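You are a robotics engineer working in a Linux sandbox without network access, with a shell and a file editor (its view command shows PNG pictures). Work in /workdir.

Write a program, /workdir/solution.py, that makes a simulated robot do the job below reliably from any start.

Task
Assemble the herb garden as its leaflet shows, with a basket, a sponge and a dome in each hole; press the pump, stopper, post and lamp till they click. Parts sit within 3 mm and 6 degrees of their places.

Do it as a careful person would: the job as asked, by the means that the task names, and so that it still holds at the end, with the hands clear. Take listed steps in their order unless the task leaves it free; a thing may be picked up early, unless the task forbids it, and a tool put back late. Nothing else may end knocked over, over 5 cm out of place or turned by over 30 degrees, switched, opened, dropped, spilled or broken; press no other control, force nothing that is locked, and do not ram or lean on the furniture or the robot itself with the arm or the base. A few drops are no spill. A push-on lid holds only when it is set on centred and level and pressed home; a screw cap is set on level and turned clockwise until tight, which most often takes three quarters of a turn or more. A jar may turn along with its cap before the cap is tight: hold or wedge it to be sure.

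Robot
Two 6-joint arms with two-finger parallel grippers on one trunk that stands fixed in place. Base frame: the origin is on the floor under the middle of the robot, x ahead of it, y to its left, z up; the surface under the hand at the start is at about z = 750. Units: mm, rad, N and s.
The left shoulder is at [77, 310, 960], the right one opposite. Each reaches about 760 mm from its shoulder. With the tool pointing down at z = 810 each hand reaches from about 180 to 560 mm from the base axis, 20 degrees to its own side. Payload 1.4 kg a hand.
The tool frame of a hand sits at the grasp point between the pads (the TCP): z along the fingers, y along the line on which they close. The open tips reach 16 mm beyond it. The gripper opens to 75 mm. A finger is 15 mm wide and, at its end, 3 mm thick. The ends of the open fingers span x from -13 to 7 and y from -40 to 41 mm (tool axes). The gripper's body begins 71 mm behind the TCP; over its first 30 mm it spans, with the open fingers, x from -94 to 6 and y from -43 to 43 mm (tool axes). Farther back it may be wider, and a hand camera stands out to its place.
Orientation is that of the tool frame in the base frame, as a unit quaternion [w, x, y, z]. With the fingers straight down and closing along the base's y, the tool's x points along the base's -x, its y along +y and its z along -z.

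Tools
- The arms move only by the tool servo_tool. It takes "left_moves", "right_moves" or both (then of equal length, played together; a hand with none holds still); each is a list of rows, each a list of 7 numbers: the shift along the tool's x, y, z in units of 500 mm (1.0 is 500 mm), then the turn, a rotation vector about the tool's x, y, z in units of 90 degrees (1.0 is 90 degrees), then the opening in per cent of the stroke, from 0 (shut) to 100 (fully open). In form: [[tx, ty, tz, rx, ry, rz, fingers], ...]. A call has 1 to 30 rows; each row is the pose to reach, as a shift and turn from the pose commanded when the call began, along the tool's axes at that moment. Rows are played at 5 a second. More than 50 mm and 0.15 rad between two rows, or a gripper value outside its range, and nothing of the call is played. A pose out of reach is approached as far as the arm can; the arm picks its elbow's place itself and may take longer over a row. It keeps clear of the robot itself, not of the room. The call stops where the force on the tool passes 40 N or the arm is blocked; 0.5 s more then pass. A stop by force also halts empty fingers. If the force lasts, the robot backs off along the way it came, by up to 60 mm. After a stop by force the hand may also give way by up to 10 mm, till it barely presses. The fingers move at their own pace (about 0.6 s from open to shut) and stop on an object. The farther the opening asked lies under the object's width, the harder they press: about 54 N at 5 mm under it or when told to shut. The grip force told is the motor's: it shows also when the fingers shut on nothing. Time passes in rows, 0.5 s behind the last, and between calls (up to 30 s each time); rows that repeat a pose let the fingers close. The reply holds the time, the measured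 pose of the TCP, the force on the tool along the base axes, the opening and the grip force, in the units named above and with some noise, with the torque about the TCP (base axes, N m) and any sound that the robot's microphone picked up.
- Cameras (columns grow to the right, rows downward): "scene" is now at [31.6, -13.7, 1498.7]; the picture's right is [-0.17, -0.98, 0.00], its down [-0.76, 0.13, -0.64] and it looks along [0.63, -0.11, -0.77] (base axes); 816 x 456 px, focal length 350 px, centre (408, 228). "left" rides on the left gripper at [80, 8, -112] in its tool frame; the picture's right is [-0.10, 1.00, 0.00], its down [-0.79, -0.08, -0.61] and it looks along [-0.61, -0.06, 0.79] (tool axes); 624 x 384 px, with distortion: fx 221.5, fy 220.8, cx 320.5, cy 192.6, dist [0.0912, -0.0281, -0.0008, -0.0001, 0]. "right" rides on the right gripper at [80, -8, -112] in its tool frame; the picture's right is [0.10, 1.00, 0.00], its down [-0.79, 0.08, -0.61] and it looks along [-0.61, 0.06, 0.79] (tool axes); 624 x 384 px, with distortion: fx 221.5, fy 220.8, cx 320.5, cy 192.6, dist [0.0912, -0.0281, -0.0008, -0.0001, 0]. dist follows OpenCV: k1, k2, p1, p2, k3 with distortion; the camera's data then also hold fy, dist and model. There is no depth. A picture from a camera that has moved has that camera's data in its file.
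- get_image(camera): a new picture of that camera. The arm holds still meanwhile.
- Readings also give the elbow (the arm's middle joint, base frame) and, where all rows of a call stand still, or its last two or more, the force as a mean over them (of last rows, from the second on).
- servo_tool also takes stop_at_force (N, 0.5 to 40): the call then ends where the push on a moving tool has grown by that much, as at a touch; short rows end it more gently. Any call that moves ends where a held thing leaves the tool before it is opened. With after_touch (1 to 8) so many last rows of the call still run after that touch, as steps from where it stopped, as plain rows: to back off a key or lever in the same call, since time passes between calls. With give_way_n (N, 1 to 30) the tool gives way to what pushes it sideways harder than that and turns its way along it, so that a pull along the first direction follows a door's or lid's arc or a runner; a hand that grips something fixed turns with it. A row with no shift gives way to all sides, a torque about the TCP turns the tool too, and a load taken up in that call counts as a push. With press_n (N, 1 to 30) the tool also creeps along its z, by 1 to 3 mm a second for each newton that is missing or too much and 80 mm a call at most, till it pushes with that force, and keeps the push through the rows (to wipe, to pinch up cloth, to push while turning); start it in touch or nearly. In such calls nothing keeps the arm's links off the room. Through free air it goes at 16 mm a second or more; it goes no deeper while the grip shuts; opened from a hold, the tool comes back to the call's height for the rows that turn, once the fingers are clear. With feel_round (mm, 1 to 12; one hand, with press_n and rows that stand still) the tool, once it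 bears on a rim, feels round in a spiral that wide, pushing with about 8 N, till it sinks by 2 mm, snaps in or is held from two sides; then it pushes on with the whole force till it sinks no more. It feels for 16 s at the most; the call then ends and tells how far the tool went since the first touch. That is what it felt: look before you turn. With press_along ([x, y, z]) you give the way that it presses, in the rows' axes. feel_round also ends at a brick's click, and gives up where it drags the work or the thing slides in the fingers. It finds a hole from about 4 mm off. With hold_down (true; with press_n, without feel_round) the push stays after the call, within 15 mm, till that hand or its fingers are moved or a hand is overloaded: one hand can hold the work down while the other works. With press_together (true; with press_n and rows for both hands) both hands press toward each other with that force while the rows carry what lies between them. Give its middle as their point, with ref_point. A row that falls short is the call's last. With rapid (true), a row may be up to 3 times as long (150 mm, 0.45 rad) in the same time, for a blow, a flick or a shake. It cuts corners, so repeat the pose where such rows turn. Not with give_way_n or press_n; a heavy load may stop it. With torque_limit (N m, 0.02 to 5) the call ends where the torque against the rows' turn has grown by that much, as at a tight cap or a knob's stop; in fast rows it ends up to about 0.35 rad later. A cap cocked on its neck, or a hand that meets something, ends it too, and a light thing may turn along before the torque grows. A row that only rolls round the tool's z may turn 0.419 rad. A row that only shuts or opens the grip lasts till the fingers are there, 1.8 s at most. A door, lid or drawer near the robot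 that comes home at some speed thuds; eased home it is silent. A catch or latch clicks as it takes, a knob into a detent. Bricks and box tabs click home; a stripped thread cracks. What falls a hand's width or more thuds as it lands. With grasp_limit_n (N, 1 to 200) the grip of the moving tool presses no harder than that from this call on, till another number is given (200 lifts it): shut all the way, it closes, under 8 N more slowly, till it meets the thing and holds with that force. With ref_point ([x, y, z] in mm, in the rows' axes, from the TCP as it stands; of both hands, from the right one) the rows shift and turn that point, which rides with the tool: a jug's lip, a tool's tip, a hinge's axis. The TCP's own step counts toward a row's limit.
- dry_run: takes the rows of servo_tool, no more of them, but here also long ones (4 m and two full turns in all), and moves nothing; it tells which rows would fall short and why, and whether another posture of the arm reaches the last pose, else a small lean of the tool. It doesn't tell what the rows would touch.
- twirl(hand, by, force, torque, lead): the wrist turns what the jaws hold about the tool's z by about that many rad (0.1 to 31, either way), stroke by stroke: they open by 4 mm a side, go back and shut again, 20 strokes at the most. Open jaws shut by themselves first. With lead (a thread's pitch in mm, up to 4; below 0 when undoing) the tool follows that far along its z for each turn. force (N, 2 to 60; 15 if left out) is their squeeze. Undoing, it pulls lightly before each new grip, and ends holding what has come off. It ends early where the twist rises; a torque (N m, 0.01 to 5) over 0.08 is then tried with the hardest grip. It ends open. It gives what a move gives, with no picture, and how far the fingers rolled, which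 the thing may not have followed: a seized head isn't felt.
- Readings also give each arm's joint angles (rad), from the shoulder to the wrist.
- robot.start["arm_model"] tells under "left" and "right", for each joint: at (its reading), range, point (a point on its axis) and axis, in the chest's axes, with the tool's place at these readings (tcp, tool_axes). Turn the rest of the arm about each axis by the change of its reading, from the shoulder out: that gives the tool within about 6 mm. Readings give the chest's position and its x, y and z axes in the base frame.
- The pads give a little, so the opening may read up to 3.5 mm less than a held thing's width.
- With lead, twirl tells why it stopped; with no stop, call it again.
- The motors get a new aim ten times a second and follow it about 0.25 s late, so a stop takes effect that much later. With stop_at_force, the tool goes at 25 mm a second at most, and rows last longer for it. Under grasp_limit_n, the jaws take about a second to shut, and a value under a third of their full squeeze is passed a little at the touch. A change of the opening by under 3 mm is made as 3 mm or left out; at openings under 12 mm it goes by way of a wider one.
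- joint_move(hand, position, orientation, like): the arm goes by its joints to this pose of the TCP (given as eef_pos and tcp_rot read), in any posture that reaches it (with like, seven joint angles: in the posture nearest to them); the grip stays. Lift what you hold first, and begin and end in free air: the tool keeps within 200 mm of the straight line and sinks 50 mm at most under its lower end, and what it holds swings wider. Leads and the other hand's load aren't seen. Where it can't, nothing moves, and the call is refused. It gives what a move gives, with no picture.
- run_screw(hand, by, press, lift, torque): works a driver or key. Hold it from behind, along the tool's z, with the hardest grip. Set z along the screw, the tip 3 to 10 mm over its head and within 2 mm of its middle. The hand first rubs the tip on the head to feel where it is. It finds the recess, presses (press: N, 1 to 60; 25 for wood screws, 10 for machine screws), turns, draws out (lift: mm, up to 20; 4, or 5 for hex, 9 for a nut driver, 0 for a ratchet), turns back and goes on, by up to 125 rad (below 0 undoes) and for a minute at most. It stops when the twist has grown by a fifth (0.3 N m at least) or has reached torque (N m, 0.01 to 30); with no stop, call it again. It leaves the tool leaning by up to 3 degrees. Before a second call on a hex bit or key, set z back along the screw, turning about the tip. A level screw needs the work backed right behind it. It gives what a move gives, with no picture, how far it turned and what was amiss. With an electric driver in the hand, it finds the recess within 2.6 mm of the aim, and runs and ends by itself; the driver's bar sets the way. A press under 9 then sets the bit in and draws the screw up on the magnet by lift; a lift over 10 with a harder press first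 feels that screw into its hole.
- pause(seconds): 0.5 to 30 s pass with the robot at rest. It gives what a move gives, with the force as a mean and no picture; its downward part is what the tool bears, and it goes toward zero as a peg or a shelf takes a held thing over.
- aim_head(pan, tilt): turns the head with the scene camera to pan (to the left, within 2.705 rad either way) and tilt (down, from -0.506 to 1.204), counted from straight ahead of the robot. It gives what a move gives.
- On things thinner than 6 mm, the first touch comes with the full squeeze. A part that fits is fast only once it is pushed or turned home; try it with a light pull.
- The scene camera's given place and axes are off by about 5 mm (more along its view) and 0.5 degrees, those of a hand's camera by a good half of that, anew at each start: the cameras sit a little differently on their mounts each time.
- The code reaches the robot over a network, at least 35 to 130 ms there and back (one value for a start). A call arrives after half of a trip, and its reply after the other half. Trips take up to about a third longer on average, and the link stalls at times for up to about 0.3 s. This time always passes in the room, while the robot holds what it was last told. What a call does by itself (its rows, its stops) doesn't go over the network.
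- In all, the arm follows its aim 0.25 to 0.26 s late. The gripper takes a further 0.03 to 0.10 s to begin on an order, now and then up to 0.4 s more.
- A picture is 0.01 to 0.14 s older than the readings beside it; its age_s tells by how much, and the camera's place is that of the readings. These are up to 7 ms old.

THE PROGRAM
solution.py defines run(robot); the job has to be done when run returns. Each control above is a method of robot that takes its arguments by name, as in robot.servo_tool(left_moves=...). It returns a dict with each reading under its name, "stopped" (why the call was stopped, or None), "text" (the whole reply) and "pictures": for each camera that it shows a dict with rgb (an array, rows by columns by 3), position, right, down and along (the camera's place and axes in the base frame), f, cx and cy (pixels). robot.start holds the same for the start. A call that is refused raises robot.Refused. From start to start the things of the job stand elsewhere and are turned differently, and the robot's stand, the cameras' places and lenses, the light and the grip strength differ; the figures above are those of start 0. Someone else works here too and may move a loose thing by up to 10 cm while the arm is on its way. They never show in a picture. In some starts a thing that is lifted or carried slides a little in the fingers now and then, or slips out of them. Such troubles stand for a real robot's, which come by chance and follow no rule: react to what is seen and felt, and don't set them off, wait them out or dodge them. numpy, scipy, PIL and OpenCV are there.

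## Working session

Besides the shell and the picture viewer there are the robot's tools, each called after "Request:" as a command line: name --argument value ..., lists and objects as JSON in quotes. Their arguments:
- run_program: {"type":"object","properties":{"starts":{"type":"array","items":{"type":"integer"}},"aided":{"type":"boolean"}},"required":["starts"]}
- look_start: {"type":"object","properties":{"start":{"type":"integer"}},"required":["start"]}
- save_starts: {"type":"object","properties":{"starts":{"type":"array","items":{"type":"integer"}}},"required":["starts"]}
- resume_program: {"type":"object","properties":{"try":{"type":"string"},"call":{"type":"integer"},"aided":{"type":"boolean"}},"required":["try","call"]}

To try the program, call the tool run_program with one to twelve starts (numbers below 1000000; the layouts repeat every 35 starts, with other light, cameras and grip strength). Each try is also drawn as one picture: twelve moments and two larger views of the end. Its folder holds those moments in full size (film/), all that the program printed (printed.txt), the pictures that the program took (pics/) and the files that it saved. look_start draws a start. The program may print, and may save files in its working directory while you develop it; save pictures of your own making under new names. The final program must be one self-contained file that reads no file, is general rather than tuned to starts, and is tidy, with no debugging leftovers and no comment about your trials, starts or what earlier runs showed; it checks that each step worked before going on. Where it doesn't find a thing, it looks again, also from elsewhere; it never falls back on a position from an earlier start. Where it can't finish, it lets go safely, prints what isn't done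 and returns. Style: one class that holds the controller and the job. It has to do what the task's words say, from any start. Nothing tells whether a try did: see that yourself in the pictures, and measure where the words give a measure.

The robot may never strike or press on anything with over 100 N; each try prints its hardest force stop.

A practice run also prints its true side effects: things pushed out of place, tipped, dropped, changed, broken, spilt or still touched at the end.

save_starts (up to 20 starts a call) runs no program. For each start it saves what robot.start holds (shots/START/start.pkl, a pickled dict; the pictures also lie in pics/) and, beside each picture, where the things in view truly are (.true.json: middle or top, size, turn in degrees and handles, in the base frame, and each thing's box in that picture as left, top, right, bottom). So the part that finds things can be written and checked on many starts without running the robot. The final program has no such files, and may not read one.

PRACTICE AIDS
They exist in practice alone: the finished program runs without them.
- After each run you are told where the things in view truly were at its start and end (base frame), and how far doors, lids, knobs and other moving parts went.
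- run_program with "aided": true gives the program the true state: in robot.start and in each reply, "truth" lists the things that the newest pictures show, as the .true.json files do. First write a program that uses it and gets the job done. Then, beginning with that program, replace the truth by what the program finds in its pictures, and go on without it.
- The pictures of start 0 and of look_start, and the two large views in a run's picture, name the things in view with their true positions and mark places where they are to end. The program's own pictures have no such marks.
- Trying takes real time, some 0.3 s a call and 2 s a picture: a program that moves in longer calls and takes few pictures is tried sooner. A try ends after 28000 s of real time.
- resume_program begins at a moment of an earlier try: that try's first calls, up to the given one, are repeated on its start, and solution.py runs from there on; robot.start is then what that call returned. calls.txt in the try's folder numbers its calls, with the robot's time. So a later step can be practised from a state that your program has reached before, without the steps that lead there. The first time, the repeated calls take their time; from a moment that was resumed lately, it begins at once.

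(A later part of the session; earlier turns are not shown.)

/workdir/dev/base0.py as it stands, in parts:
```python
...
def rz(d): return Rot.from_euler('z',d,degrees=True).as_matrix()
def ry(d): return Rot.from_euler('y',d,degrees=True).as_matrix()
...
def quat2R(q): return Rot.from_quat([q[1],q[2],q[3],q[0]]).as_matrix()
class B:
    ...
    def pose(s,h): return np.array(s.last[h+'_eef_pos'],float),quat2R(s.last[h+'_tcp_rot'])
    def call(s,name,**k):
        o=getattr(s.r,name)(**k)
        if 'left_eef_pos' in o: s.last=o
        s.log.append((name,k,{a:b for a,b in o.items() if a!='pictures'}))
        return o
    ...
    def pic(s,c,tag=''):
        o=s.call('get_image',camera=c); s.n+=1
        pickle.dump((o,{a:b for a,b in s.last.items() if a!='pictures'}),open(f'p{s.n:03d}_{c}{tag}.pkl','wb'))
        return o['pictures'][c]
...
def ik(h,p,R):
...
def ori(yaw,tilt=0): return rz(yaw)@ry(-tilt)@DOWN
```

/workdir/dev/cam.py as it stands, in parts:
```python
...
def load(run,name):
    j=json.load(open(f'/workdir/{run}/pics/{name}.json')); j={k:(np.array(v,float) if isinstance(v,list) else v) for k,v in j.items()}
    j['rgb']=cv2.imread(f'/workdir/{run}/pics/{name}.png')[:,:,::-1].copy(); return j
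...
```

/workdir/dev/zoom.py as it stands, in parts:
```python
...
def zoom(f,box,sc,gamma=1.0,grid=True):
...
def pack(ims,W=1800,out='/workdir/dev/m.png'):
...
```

View /workdir/dev/m.png

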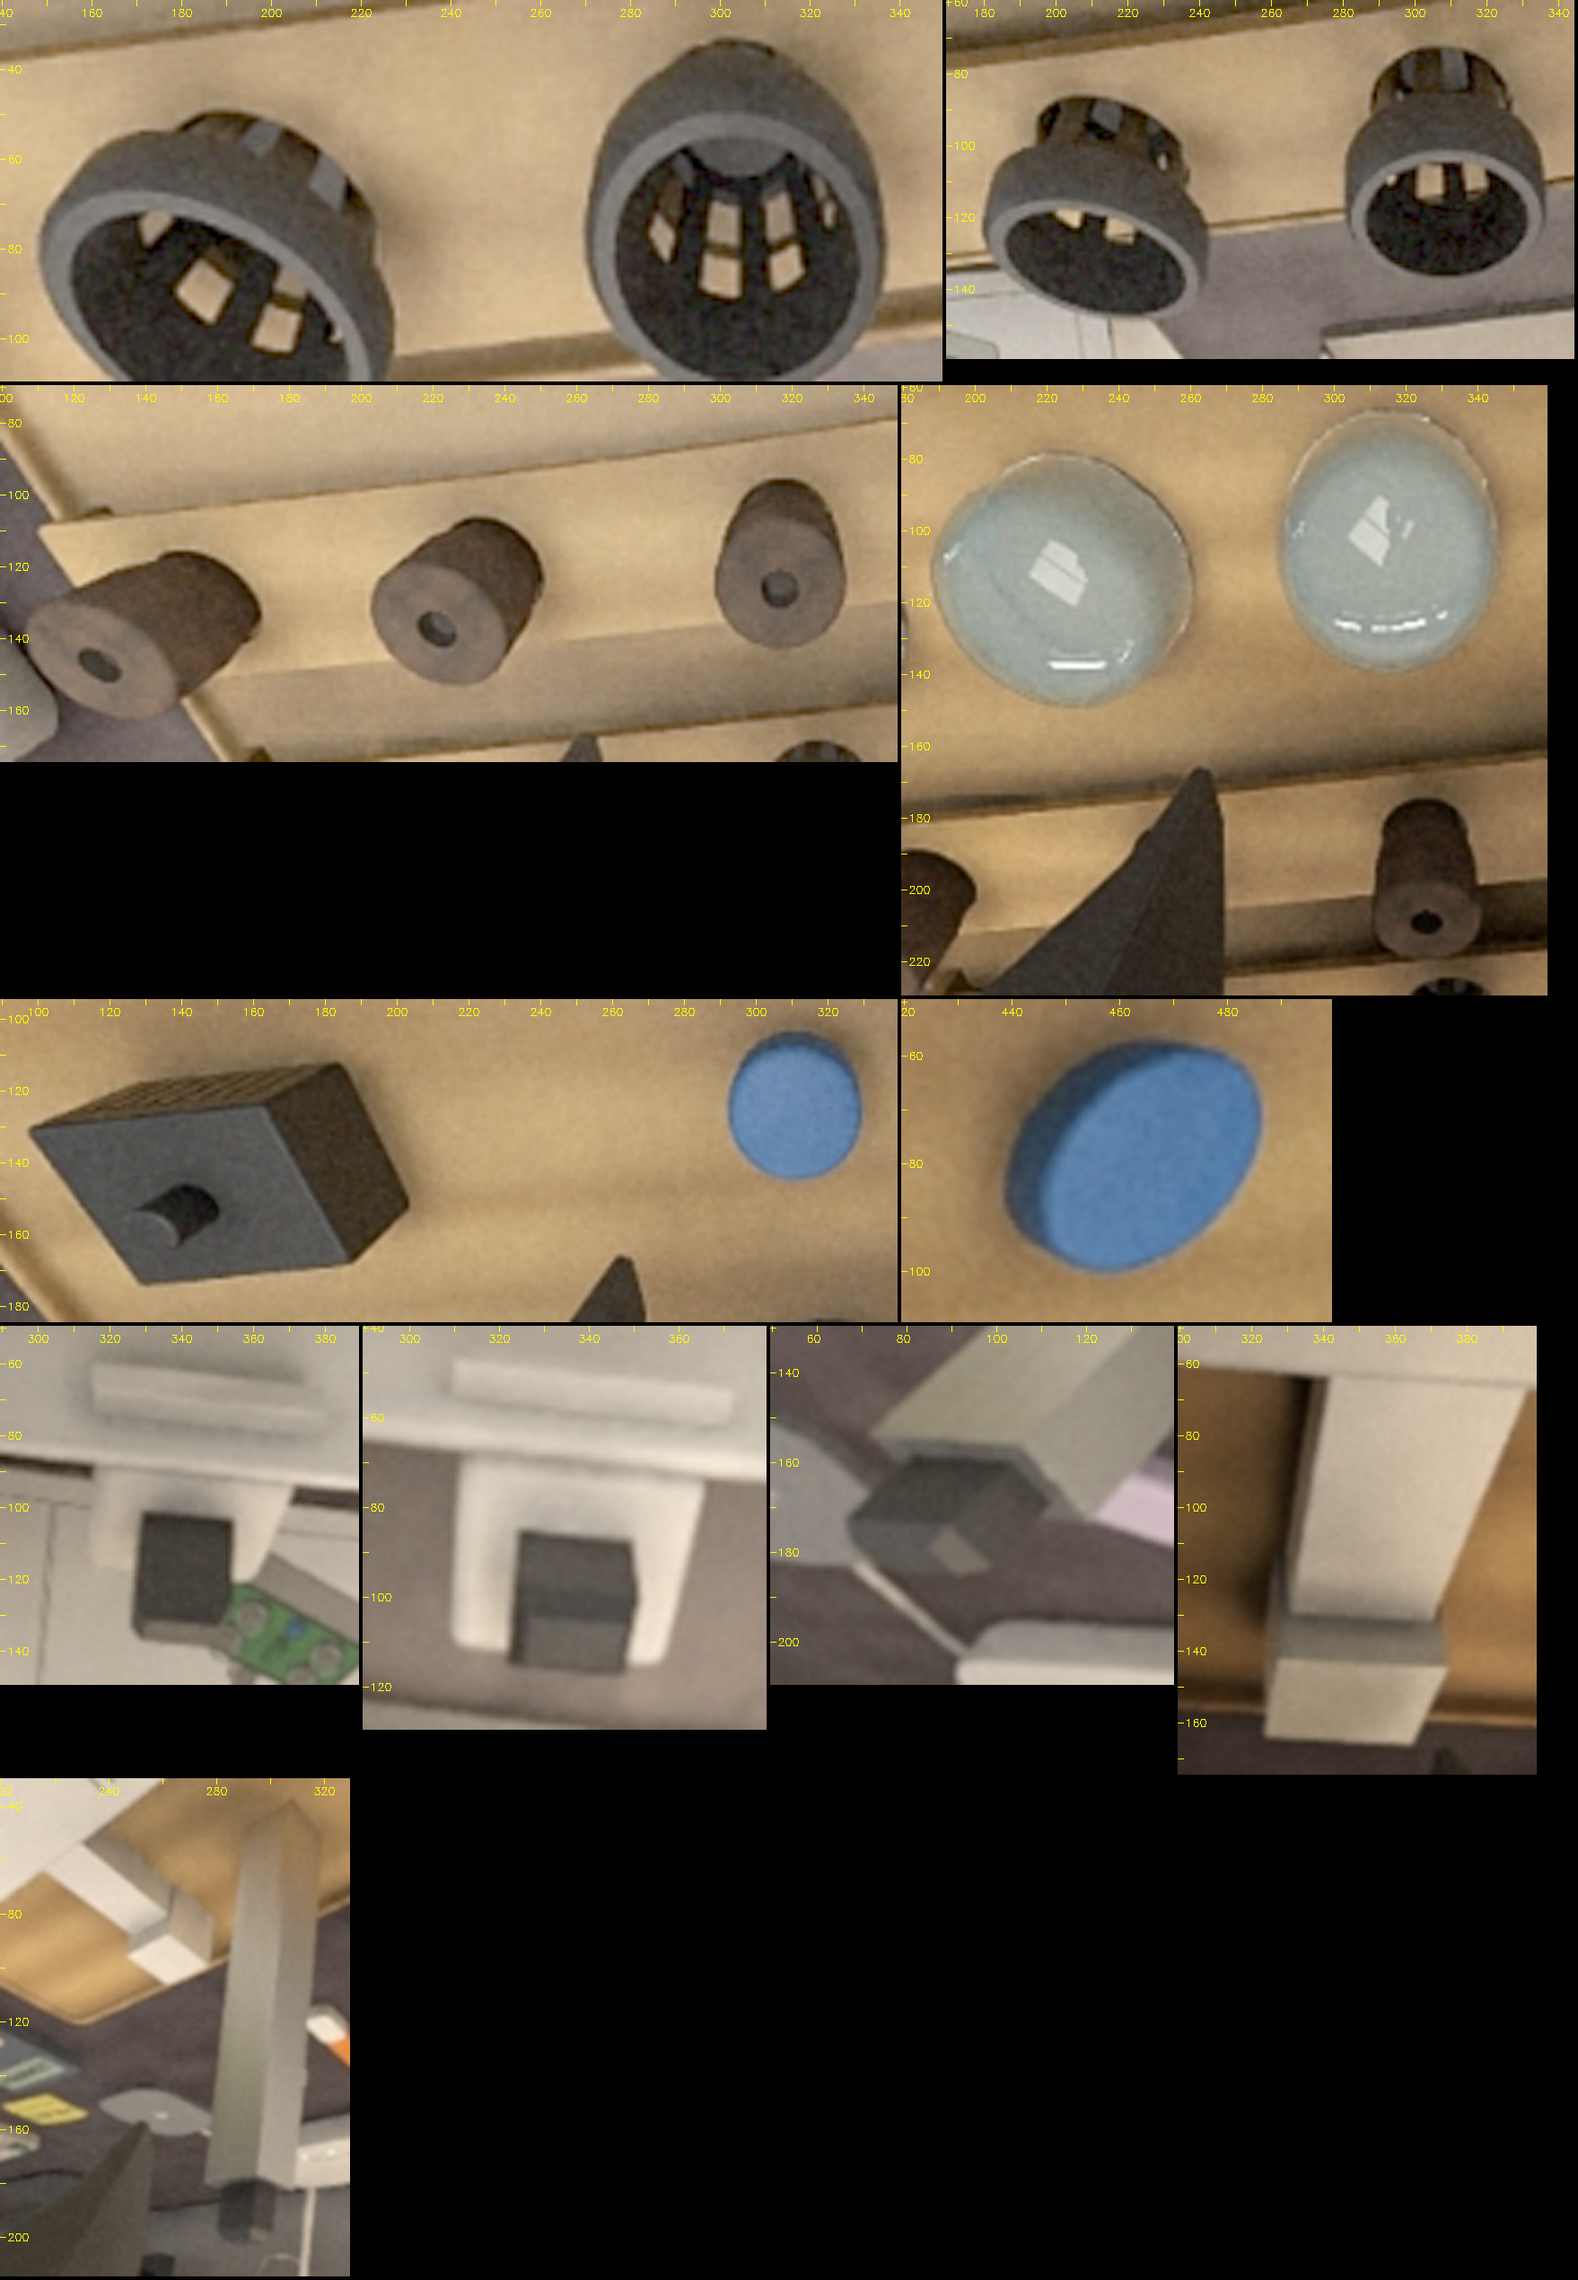

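```bash
cd /workdir; python3 - <<'E'
exec(open('/workdir/dev/base0.py').read())
np.set_printoptions(suppress=True,linewidth=160)
st=pickle.load(open('shots/24/start.pkl','rb'))
cmd={h:(np.array(st[h+'_eef_pos']),quat2R(st[h+'_tcp_rot'])) for h in('left','right')}
qp={h:np.delete(st[h+'_joint angles'],2) for h in cmd}
for n,k,o in pickle.load(open('runs/006_start24/log.pkl','rb')):
    if n!='servo_tool': continue
    h='left' if 'left_moves' in k else 'right'
    r=np.array(k[h+'_moves'][-1]); p,R=cmd[h]
    p=p+R@r[:3]*500; R=R@Rot.from_rotvec(r[3:6]*np.pi/2).as_matrix(); cmd[h]=(p,R)
    q=np.delete(o[h+'_joint angles'],2); qc=ik(h,p,R)[0]
    print(h[0],np.round(o[h+'_eef_pos']-p,1),np.round((q-qc)*1000).astype(int),np.sign(np.round(q-qp[h],2)).astype(int),o[h+'_force'],o['time_s']); qp[h]=q
E
```

```text
r [0.  2.  3.7] [  4 -11  -3   8   3   1] [-1 -1  1 -1  1 -1] [-1.5, 4.5, -2.9] 3.8
l [-3.1 -0.3  2.5] [ 4 -6 -1 13 -2  3] [ 1  1  1 -1 -1  1] [-2.6, 1.8, -1.2] 6.6
l [0.3 0.1 5.1] [ -3 -11  -6  10  -5  -7] [ 1  1  1 -1  0  1] [2.9, -1.7, 1.6] 8.4
l [ 1.5 -3.1  7.6] [  0 -16 -11  12  -9  -2] [ 1  0  1 -1  0  1] [0.8, -1.1, 1.9] 9.8
l [-2.4 -2.2  0.1] [ 6  5 -5 13 -5  7] [-1 -1  1 -1  1 -1] [5.4, -3.4, -1.5] 11.6
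l [-2.2 -1.4  4.9] [  7 -21  10   4   2   9] [-1  1 -1  1  0 -1] [-5.1, 0.8, -1.0] 13.1
l [-3.5 -2.   4. ] [  7 -30  32 -14   5   8] [-1  1 -1  1  0 -1] [-6.3, 0.6, -1.3] 14.7
l [-4.4 -4.   5.1] [  7 -23  22   2  -8  10] [-1  1 -1 -1  1 -1] [-5.5, 0.3, -0.7] 16.3
l [-3.  -2.1 -7.7] [ 3 17 -4 10 -5 10] [ 0 -1  1 -1  1 -1] [5.3, -2.0, 0.0] 17.7
l [ 1.1 -1.  -3.5] [ -1  21 -19  14  -8   0] [ 1 -1  1 -1  1  0] [3.0, -0.6, -0.8] 19.1
l [-1.9  5.8 -7.4] [-11   8  20  -9   6 -13] [ 1 -1 -1  1 -1  1] [0.4, 0.1, -2.5] 21.0
l [ 1.1 -2.8 -2.7] [  9  -9  19 -13   1  12] [-1 -1  1  1 -1 -1] [-1.8, -2.8, -3.2] 24.3
r [ 0.6 -0.4  0.6] [ 0  0 -3 -1  2  5] [ 1  1 -1  1 -1  1] [-4.5, 1.9, -2.4] 26.7
r [ 1.  -1.4  6.1] [ -4 -10 -12  11  -3  -5] [ 1  1  1 -1  0  1] [-1.5, 0.4, 1.8] 28.5
r [1.5 1.8 1. ] [  6   5 -11  11  -3   5] [-1  0  1 -1  0 -1] [7.4, -1.8, -0.8] 30.1
r [-1.6 -2.7  6.2] [ -7 -11  -6  11  -4  -9] [ 1  1 -1  1  0  1] [-7.3, 2.8, -1.4] 32.1
r [-3.  -2.   4.6] [ -6 -30  39 -14  -4 -10] [ 1  1 -1  1  0  1] [-14.0, 4.9, -3.5] 33.7
r [ 2.7  0.8 -3.3] [  7  17 -15   4  12   0] [-1 -1  1 -1 -1 -1] [8.5, -4.5, -0.9] 35.7
r [ 1.  -2.4 -2.8] [ -8  15  -7   3  -7 -13] [ 1 -1  1  1  1  1] [4.6, -2.3, -0.8] 37.9
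r [-0.  -2.5  3.5] [ -9  -7  -4   1 -10 -12] [ 1  1 -1  1  1  1] [-4.9, 0.6, -2.8] 39.3
r [ 0.3 -1.5  4.7] [-5 -5 -8  3 -5 -4] [ 1  1 -1  1  1  1] [-7.5, 0.8, -3.6] 40.9
r [-0.7 -1.4 -1.1] [-7 10 -9 11 -9 -4] [ 1 -1  1 -1  1  1] [5.2, -2.0, 2.2] 42.7
r [-0.2  1.1  5.3] [  1 -10  -8  11  -3  -4] [ 1 -1  1 -1  1  1] [0.4, -0.4, 2.0] 44.9
r [-0.1 -3.6  0.8] [ -7 -18  25 -16   5   5] [ 1  1 -1  1 -1 -1] [-5.7, -2.7, -3.6] 47.3
r [-2.7  1.   1.7] [  6 -19  24 -13   4   4] [-1  1 -1  1 -1 -1] [-10.2, -2.9, -3.8] 48.9
r [-2.1 -1.1 -5.2] [ 2 12  3  0  7 -5] [ 0 -1  1 -1  0  0] [5.7, 2.7, -0.5] 50.4
r [-1.   3.9  1.2] [ 6 -5  5 -5 -7  3] [-1  1 -1  1  1 -1] [-9.2, -1.4, -4.1] 52.0
r [-4.4  2.   2.2] [  5 -15  18   1  -4   4] [-1  1 -1 -1  1 -1] [-1.3, 0.3, 0.3] 53.4
r [ 0.4 -0.9 -5.1] [ -6  16  -7   6 -10   0] [ 1 -1  1 -1  1  1] [2.6, 0.1, -0.7] 55.2
r [-0.6 -1.5  1.5] [ -4 -11  11  -4  -1   4] [ 1  1 -1  1 -1 -1] [-6.2, -2.3, -2.4] 58.6
r [ 8.4  3.1 -2.6] [  2   5 -12 -29   3  -7] [-1  1 -1  1 -1  1] [2.2, 0.8, 0.2] 61.8
```

```bash
cd /workdir; cat >> dev/base0.py <<'E'
def fk(h,q):
    sg=1 if h=='right' else -1
    d=np.degrees
    R=rz(d(sg*q[0])); p=np.array([60,-300*sg,960.])+R@[20,0,0]
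    R=R@ry(d(q[1])); p=p+R@[0,0,264]
    R=R@ry(d(q[2])-90); p=p+R@[245,0,60]
    R=R@ry(d(q[3])); p=p+R@[74,0,0]
    R=R@rz(sg*(90-d(q[4])))@np.array([[0,0,1],[0,1,0],[-1,0,0.]])@rz(d(sg*q[5]))
    return p+R@[44,0,166.3],R
class C(B):
    def __init__(s,robot):
        super().__init__(robot); s.cmd={h:s.pose(h) for h in('left','right')}
    def q(s,h): return np.delete(s.last[h+'_joint angles'],2)
    def go(s,h,p,R=None,grip=None,step=30,rstep=0.12,hold=0,quiet=True,**k):
        p0,R0=s.cmd[h]
        if R is None: R=R0
        if grip is not None: s.grip[h]=grip
        d=R0.T@(np.array(p,float)-p0); w=Rot.from_matrix(R0.T@R).as_rotvec()
        n=int(max(1,np.ceil(np.linalg.norm(d)/step),np.ceil(np.linalg.norm(w)/rstep)))
        rows=[[float(v) for v in [*(d*i/n/500),*(w*i/n/(np.pi/2)),s.grip[h]]] for i in list(range(1,n+1))+[n]*hold]
        o=s.call('servo_tool',**{h+'_moves':rows},**k)
        s.cmd[h]=(np.array(p,float),R); s.log[-1][1]['cmd']=s.cmd[h]
        ex=[l for l in o['text'].split('\n') if not l.startswith(('left_','right_','chest','head','time','left joints','right joints'))]
        if o['stopped'] or ex: print('  !!',o['stopped'],ex)
        if o['stopped'] or 'out of reach' in o['text']: s.cmd[h]=s.pose(h)
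        if not quiet: print('go',h,np.round(p,1),'err',np.round(s.pose(h)[0]-p,1),o[h+'_force'],o[h+'_opening'],o[h+'_finger_force'])
        return o
    def v(s,h,p,yaw,tilt,pic=True,**k):
        m=ik(h,p,ori(yaw,tilt))[1]
        if m<0.01: print('unreach',p,yaw,tilt,m); return
        s.go(h,p,ori(yaw,tilt),hold=1,**k)
        if pic: return s.pic(h)
E
cat dev/base0.py > solution.py; cat >> solution.py <<'E'
def run(robot):
    b=C(robot); v=b.v
    np.set_printoptions(suppress=True,linewidth=160)
    print(fk('right',b.q('right'))[0],b.pose('right')[0],fk('left',b.q('left'))[0],b.pose('left')[0])
    # tank (482,-94,90)
    v('right',[400,-94,900],0,20); v('right',[400,-94,860],0,40); v('right',[370,-94,830],0,40);v('right',[380,-160,850],50,40)
    v('right',[400,-94,920],0,20,False)
    for g in (100,75,50,25,0): v('right',[475,-94,870],0,15,grip=g); b.call('pause',seconds=0.6); print(b.last['right_opening']); b.pic('right')
    v('right',[450,-150,920],0,15,grip=100)
    qc=ik('right',*b.cmd['right'])[0]
    for i,s in enumerate([1]*14+[-1]*24+[1]*20):
        qc=qc+s*0.004*np.array([1,1,-1,1,1,1]); b.go('right',*fk('right',qc))
        print(i,s,np.round((b.q('right')-qc)*1000).astype(int),b.last['right_force'])
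        if i%4==1: b.pic('right')
    v('right',[380,-100,930],0,0,False)
    v('left',[400,130,960],-90,50); v('left',[380,110,1000],-90,60)
    v('right',[380,-100,930],90,0,False); b.pic('left'); b.pic('scene')
    v('right',[380,-100,930],-60,0,False); b.pic('left'); b.pic('scene')
    v('left',[400,200,960],0,10,False)
    for g in (100,75,50,25,0): v('left',[330,200,830],0,0,grip=g); b.call('pause',seconds=0.6); print(b.last['left_opening']); b.pic('left')
    pickle.dump(b.log,open('log.pkl','wb'))
E
```

```text
(no output)
```

Request:
run_program --starts '[10]' --aided true

```text
start 10: the program ran to its end; ended at 100 s after 136 calls; force stops 0; side effects: none; picture: runs/007_start10/film.png
truly, at the start (base frame, mm): garden tank middle [482.0, -94.0, 798.0], turned 90.0 degrees; planting deck middle [348.0, -395.0, 787.0], turned -90.0 degrees; net basket middle [550.0, 321.0, 798.0], turned -90.0 degrees; seed sponge middle [478.0, 321.0, 802.0], turned -90.0 degrees; sprouting dome middle [402.0, 323.0, 792.0], turned -90.0 degrees; net basket middle [550.0, 250.0, 798.0], turned -90.0 degrees; seed sponge middle [478.0, 250.0, 802.0], turned -90.0 degrees; sprouting dome middle [402.0, 251.0, 792.0], turned -90.0 degrees; net basket middle [550.0, 179.0, 798.0], turned -90.0 degrees; seed sponge middle [478.0, 179.0, 802.0], turned -90.0 degrees; sprouting dome middle [402.0, 179.0, 792.0], turned -90.0 degrees; net basket middle [550.0, 108.0, 798.0], turned -90.0 degrees; seed sponge middle [478.0, 108.0, 802.0], turned -90.0 degrees; sprouting dome middle [402.0, 106.0, 792.0], turned -90.0 degrees; water pump middle [320.0, 145.0, 795.0], turned -90.0 degrees; filler stopper middle [320.0, 255.0, 784.0], turned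 -90.0 degrees
truly, at the end (base frame, mm): garden tank middle [482.0, -94.0, 798.0], turned 90.0 degrees; planting deck middle [348.0, -395.0, 787.0], turned -90.0 degrees; net basket middle [550.0, 321.0, 798.0], turned -90.0 degrees; seed sponge middle [478.0, 321.0, 802.0], turned -90.0 degrees; sprouting dome middle [402.0, 323.0, 792.0], turned -90.0 degrees; seed sponge middle [478.0, 250.0, 802.0], turned -90.0 degrees; sprouting dome middle [402.0, 251.0, 792.0], turned -90.0 degrees; net basket middle [550.0, 179.0, 798.0], turned -90.0 degrees; seed sponge middle [478.0, 179.0, 802.0], turned -90.0 degrees; sprouting dome middle [402.0, 179.0, 792.0], turned -90.0 degrees; net basket middle [550.0, 108.0, 798.0], turned -90.0 degrees; seed sponge middle [478.0, 108.0, 802.0], turned -90.0 degrees; sprouting dome middle [402.0, 106.0, 792.0], turned -90.0 degrees; water pump middle [320.0, 145.0, 795.0], turned -90.0 degrees; filler stopper middle [320.0, 255.0, 784.0], turned -90.0 degrees; lamp post middle [548.0, -315.0, 865.0], turned -90.0 degrees
.4, -3.7, -3.2]
5 1 [ -3  -6  15 -10  -7  -5] [-1.2, -1.6, 0.4]
6 1 [ -5 -10  12  -5 -11  -7] [-5.0, -3.7, -1.6]
7 1 [ -6 -14  16  -9 -15  -9] [-5.0, -2.1, -2.3]
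8 1 [ -4 -11   6  -3 -11  -5] [-3.0, -1.9, 0.0]
9 1 [ -7 -15  10  -7 -15  -7] [-1.7, -2.0, -0.1]
10 1 [ -5 -10   9  -4 -12  -4] [-8.5, -5.2, -2.8]
11 1 [ -6 -12  11  -8  -9  -8] [-4.8, -3.0, -1.4]
12 1 [ -5 -16  15 -10 -13 -10] [-4.5, -2.7, -1.6]
13 1 [ -3 -19  19 -14  -8  -5] [-3.4, -3.0, -0.2]
14 -1 [  1 -11  10  -6  -4  -1] [2.1, -0.9, 0.8]
15 -1 [ 1 -7  6 -2 -2  1] [3.6, 1.8, 1.4]
16 -1 [ 3 -3  2  2  2  5] [-0.2, 0.1, 0.2]
17 -1 [ 7  1 -2  6  6  9] [-0.4, -0.2, 0.4]
18 -1 [ 6  5 -6  8  7 11] [3.4, 1.2, 1.2]
19 -1 [  5   9 -10  10   7   6] [4.3, 1.7, 0.9]
20 -1 [  5  13 -14  14  11   7] [3.6, 2.5, 0.5]
21 -1 [  4  15 -13  13   7   9] [9.2, 5.0, 1.7]
22 -1 [  6  19 -10  13  11  10] [4.8, 3.6, 0.5]
23 -1 [  5  21 -12  16   8   5] [5.5, 3.5, 1.4]
24 -1 [ 4 13 -1  4  8  9] [4.9, 2.4, 0.9]
25 -1 [ 4 15 -5  8  5  4] [6.2, 2.7, 1.6]
26 -1 [ 7 21 -9 12 11  8] [5.8, 2.2, -0.3]
27 -1 [ 6 11  1  0  8 11] [3.8, 2.2, 0.3]
28 -1 [ 6 13 -3  4  9  6] [5.2, 2.8, 0.9]
29 -1 [ 7 16 -7  8 13  8] [3.4, 2.1, -0.3]
30 -1 [ 5 16 -7  7  4  3] [0.1, -0.2, -0.3]
31 -1 [  6  20 -11  11   8   7] [3.1, 1.8, 0.4]
32 -1 [  6  22 -15  15   7  11] [4.7, 2.3, 0.6]
33 -1 [ 7 12 -4  7 11  7] [5.1, 3.0, 0.8]
34 -1 [ 6 18 -8 11 10 11] [3.9, 1.5, 0.1]
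35 -1 [  4  20 -12  15   7   6] [3.2, 2.5, 0.3]
36 -1 [ 7 16 -7 10  7  5] [4.8, 2.2, 1.2]
37 -1 [  5  20 -11  16  11   5] [2.6, 0.4, -0.6]
38 1 [ 3 16 -7 10  7  3] [3.9, 2.4, 0.6]
39 1 [ 1 12 -3  6  5 -1] [1.0, 0.4, -0.7]
40 1 [-1  8  1  2 -1 -5] [1.6, -0.1, -0.2]
41 1 [-5  4  5 -2 -5 -7] [3.4, 0.7, 0.8]
42 1 [-6  0  9 -3 -7 -6] [-8.1, -2.4, -4.0]
43 1 [-6 -4 11 -5 -9 -8] [-1.4, -0.8, -0.7]
44 1 [ -5  -7   5   2 -10  -4] [-4.7, -2.7, -0.9]
45 1 [ -6 -11   9  -2 -14  -4] [-1.6, -0.7, 0.7]
46 1 [-4 -9  8 -1 -9 -8] [-4.7, -2.9, -1.6]
47 1 [ -5 -12   8  -5 -13  -9] [0.7, -0.1, 0.6]
48 1 [ -5 -14  12  -9  -8  -7] [-4.0, -2.8, -0.4]
49 1 [ -8 -18  16 -13 -12 -10] [-3.8, -3.0, -0.8]
50 1 [ -6 -11  10  -5 -11  -3] [-3.5, -2.1, -0.7]
51 1 [ -2 -15  14  -9  -6  -7] [-4.5, -2.5, -1.2]
52 1 [-6 -7  6 -1 -7 -6] [-6.3, -3.5, -2.3]
53 1 [ -5 -11  10  -5 -11  -6] [-3.9, -1.9, -1.5]
54 1 [ -3 -13  14  -9  -8  -9] [-9.0, -5.0, -3.0]
55 1 [ -4  -9   7   0 -10  -6] [-9.4, -5.4, -2.0]
56 1 [ -6 -13   9  -4 -14  -8] [-6.4, -4.7, -1.8]
57 1 [ -3 -15  12  -7  -9  -3] [-3.9, -2.7, -1.1]
74.9
56.0
38.1
18.9
0.0
```

```bash
cd /workdir; head -8 runs/007_start10/printed.txt; ls runs/007_start10/pics/*.png | xargs -n1 basename | tr '\n' ' '; python3 - <<'E'
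import pickle,glob
seen=set()
for r in ('006_start24','007_start10'):
  for n,k,o in pickle.load(open(f'/workdir/runs/{r}/log.pkl','rb')):
    for t in o.get('truth',[]):
        if t['name'].startswith(('lamp','grow')) or t['name'] not in ('garden tank','planting deck','net basket','seed sponge','sprouting dome','water pump','filler stopper'):
            if str(t) not in seen: seen.add(str(t)); print(r,t)
E
```

```text
[ 262.56086854  -78.46161243 1003.2764799 ] [ 262.8  -78.4 1003.2] [ 257.6864247   470.72293125 1005.45813236] [ 258.   470.6 1005.5]
74.9
56.0
38.1
18.9
0.0
0 1 [ 0 14 -4 -9  2  1] [4.9, 2.6, -0.2]
1 1 [ -1   8   0 -13   0  -3] [5.4, 2.1, 0.7]
000_left.png 000_right.png 000_scene.png 002_right.png 004_right.png 006_right.png 009_right.png 012_right.png 015_right.png 017_right.png 019_right.png 021_right.png 023_right.png 026_right.png 028_right.png 030_right.png 032_right.png 035_right.png 038_right.png 043_right.png 049_right.png 055_right.png 060_right.png 066_right.png 071_right.png 077_right.png 082_right.png 088_right.png 094_right.png 099_right.png 105_right.png 110_right.png 116_right.png 120_left.png 122_left.png 124_left.png 125_scene.png 128_left.png 129_scene.png 133_left.png 135_left.png 137_left.png 139_left.png 141_left.png 144_left.png 146_left.png 148_left.png 150_left.png 152_left.png 
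```

```bash
cd /workdir; python3 - <<'E'
import sys; sys.path.insert(0,'/workdir/dev')
from zoom import *
P='/workdir/runs/007_start10/pics/'
F=(0,0,624,384)
pack([zoom(P+n+'.png',F,1,.7,False) for n in ('002_right','004_right','006_right','009_right','015_right','026_right','032_right','120_left','122_left','124_left','128_left')]+[zoom(P+n+'.png',(250,100,560,340),2,.6,False) for n in ('125_scene',)],W=1900)
E
```

```text
(no output)
```

View /workdir/dev/m.png

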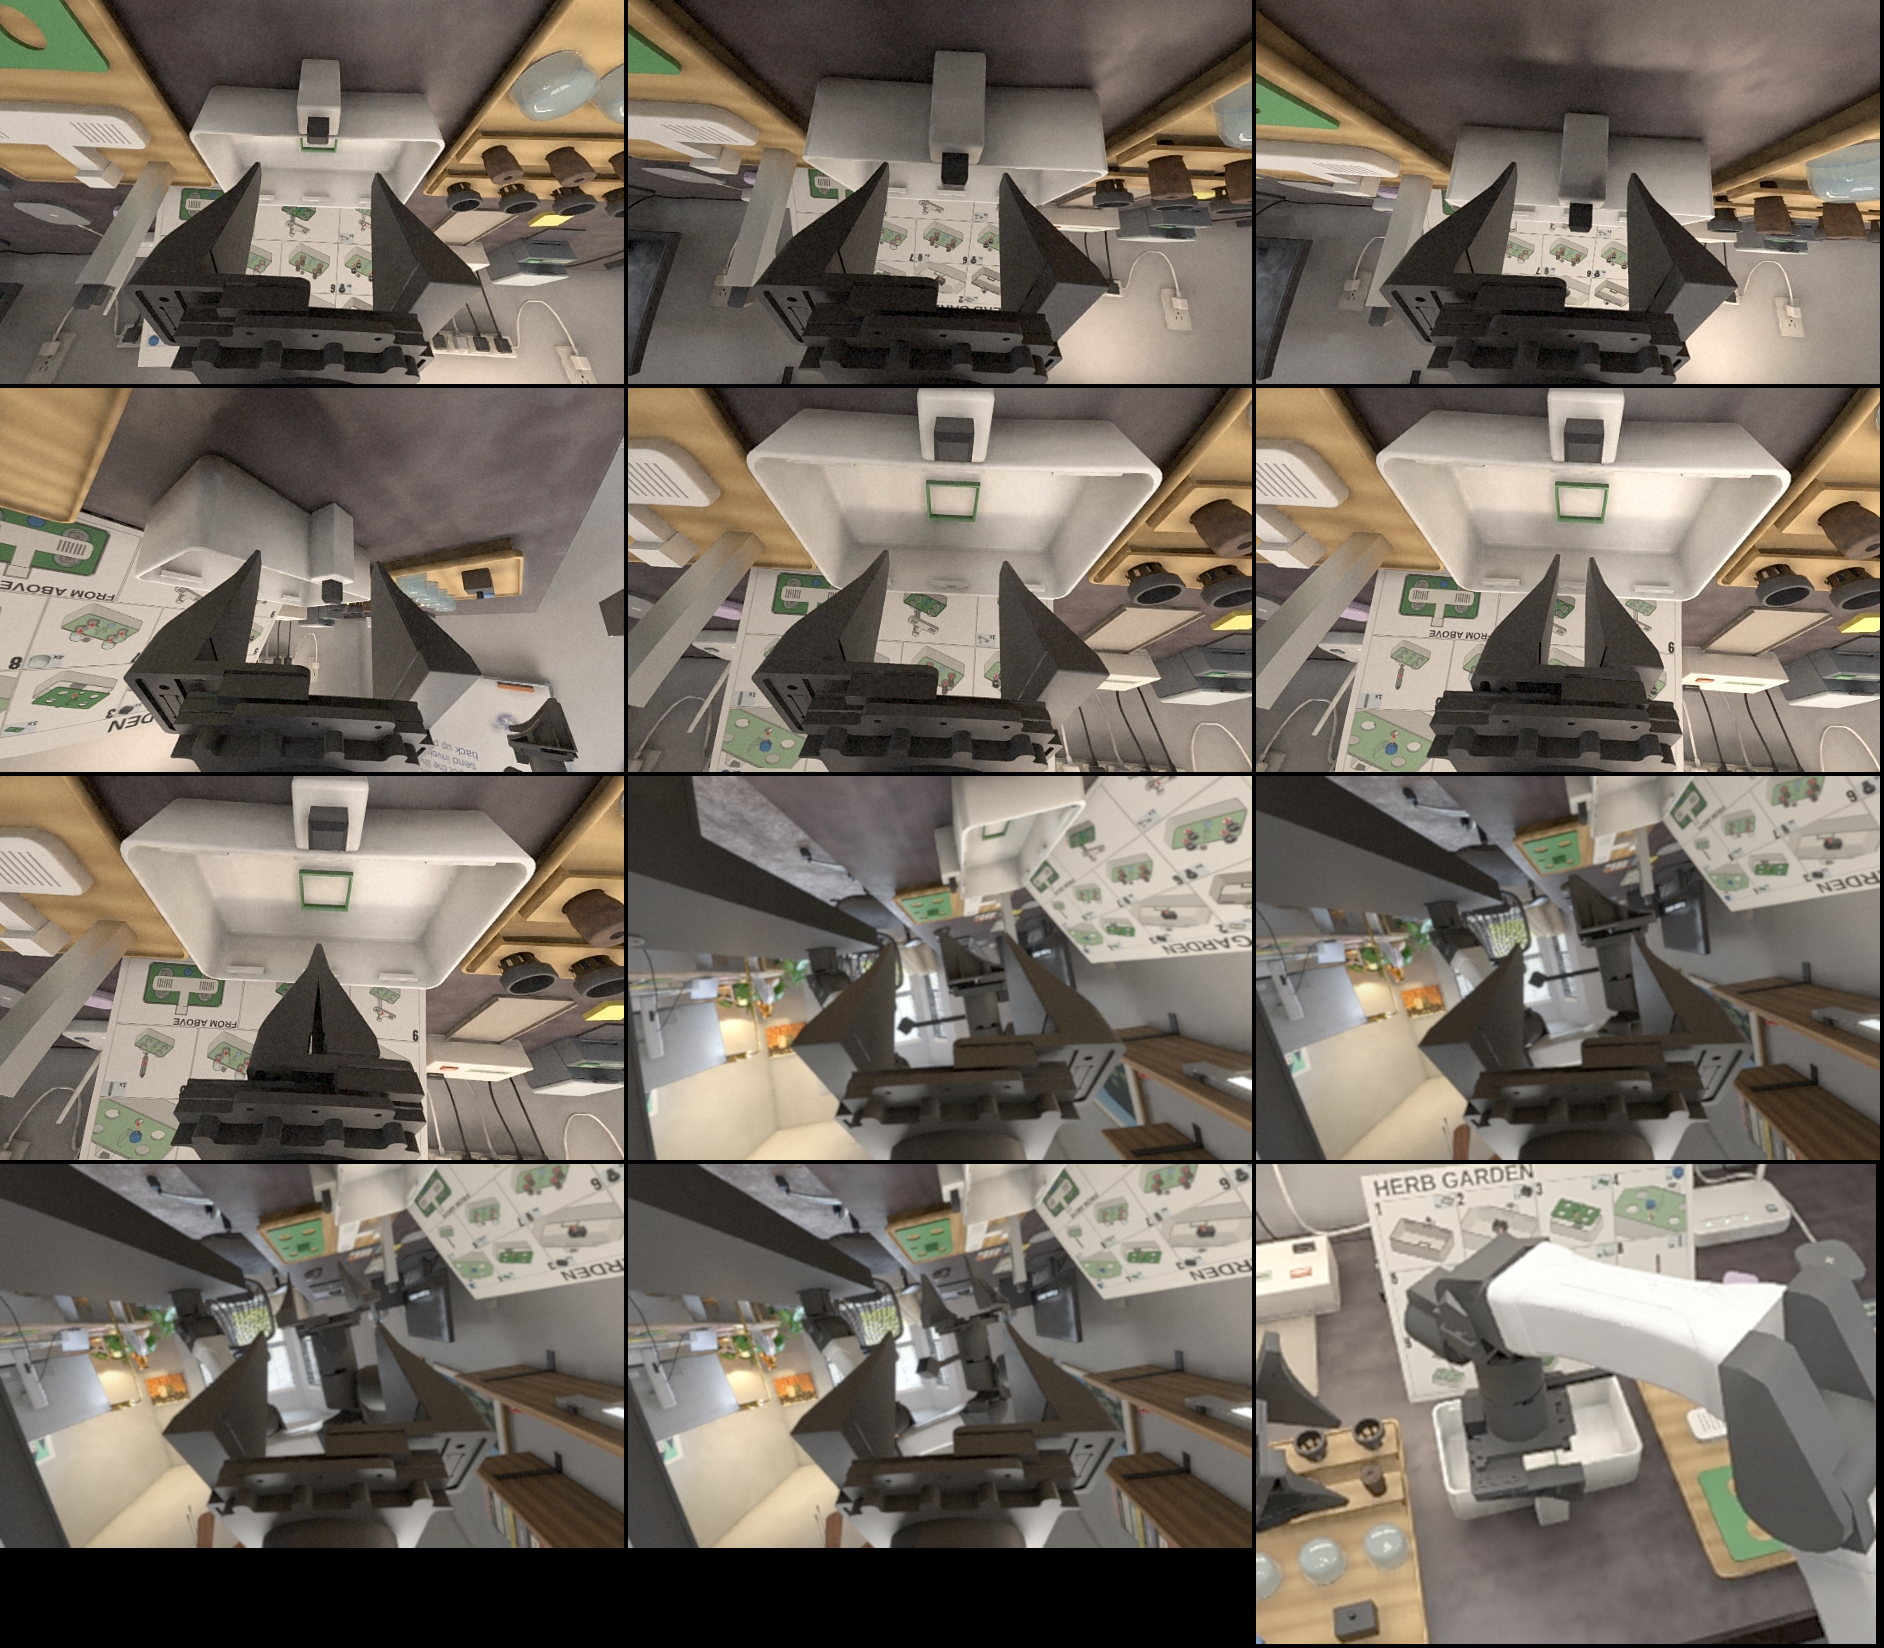

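```bash
cd /workdir; python3 - <<'E'
import sys; sys.path.insert(0,'/workdir/dev')
from zoom import *
P='/workdir/runs/007_start10/pics/'
import glob
# mean of all start pictures: the gripper stays, the room blurs
m=np.mean([cv2.imread(f'/workdir/shots/{s}/pics/000_right.png') for s in range(35)],0).astype(np.uint8)
pack([zoom(P+'006_right.png',(110,150,500,330),4,.5),zoom(P+'032_right.png',(240,155,400,300),4,.5),zoom(P+'128_left.png',(250,90,400,240),4,.5),zoom(P+'122_left.png',(260,90,410,240),4,.5)],W=1900)
E
```

```text
(no output)
```

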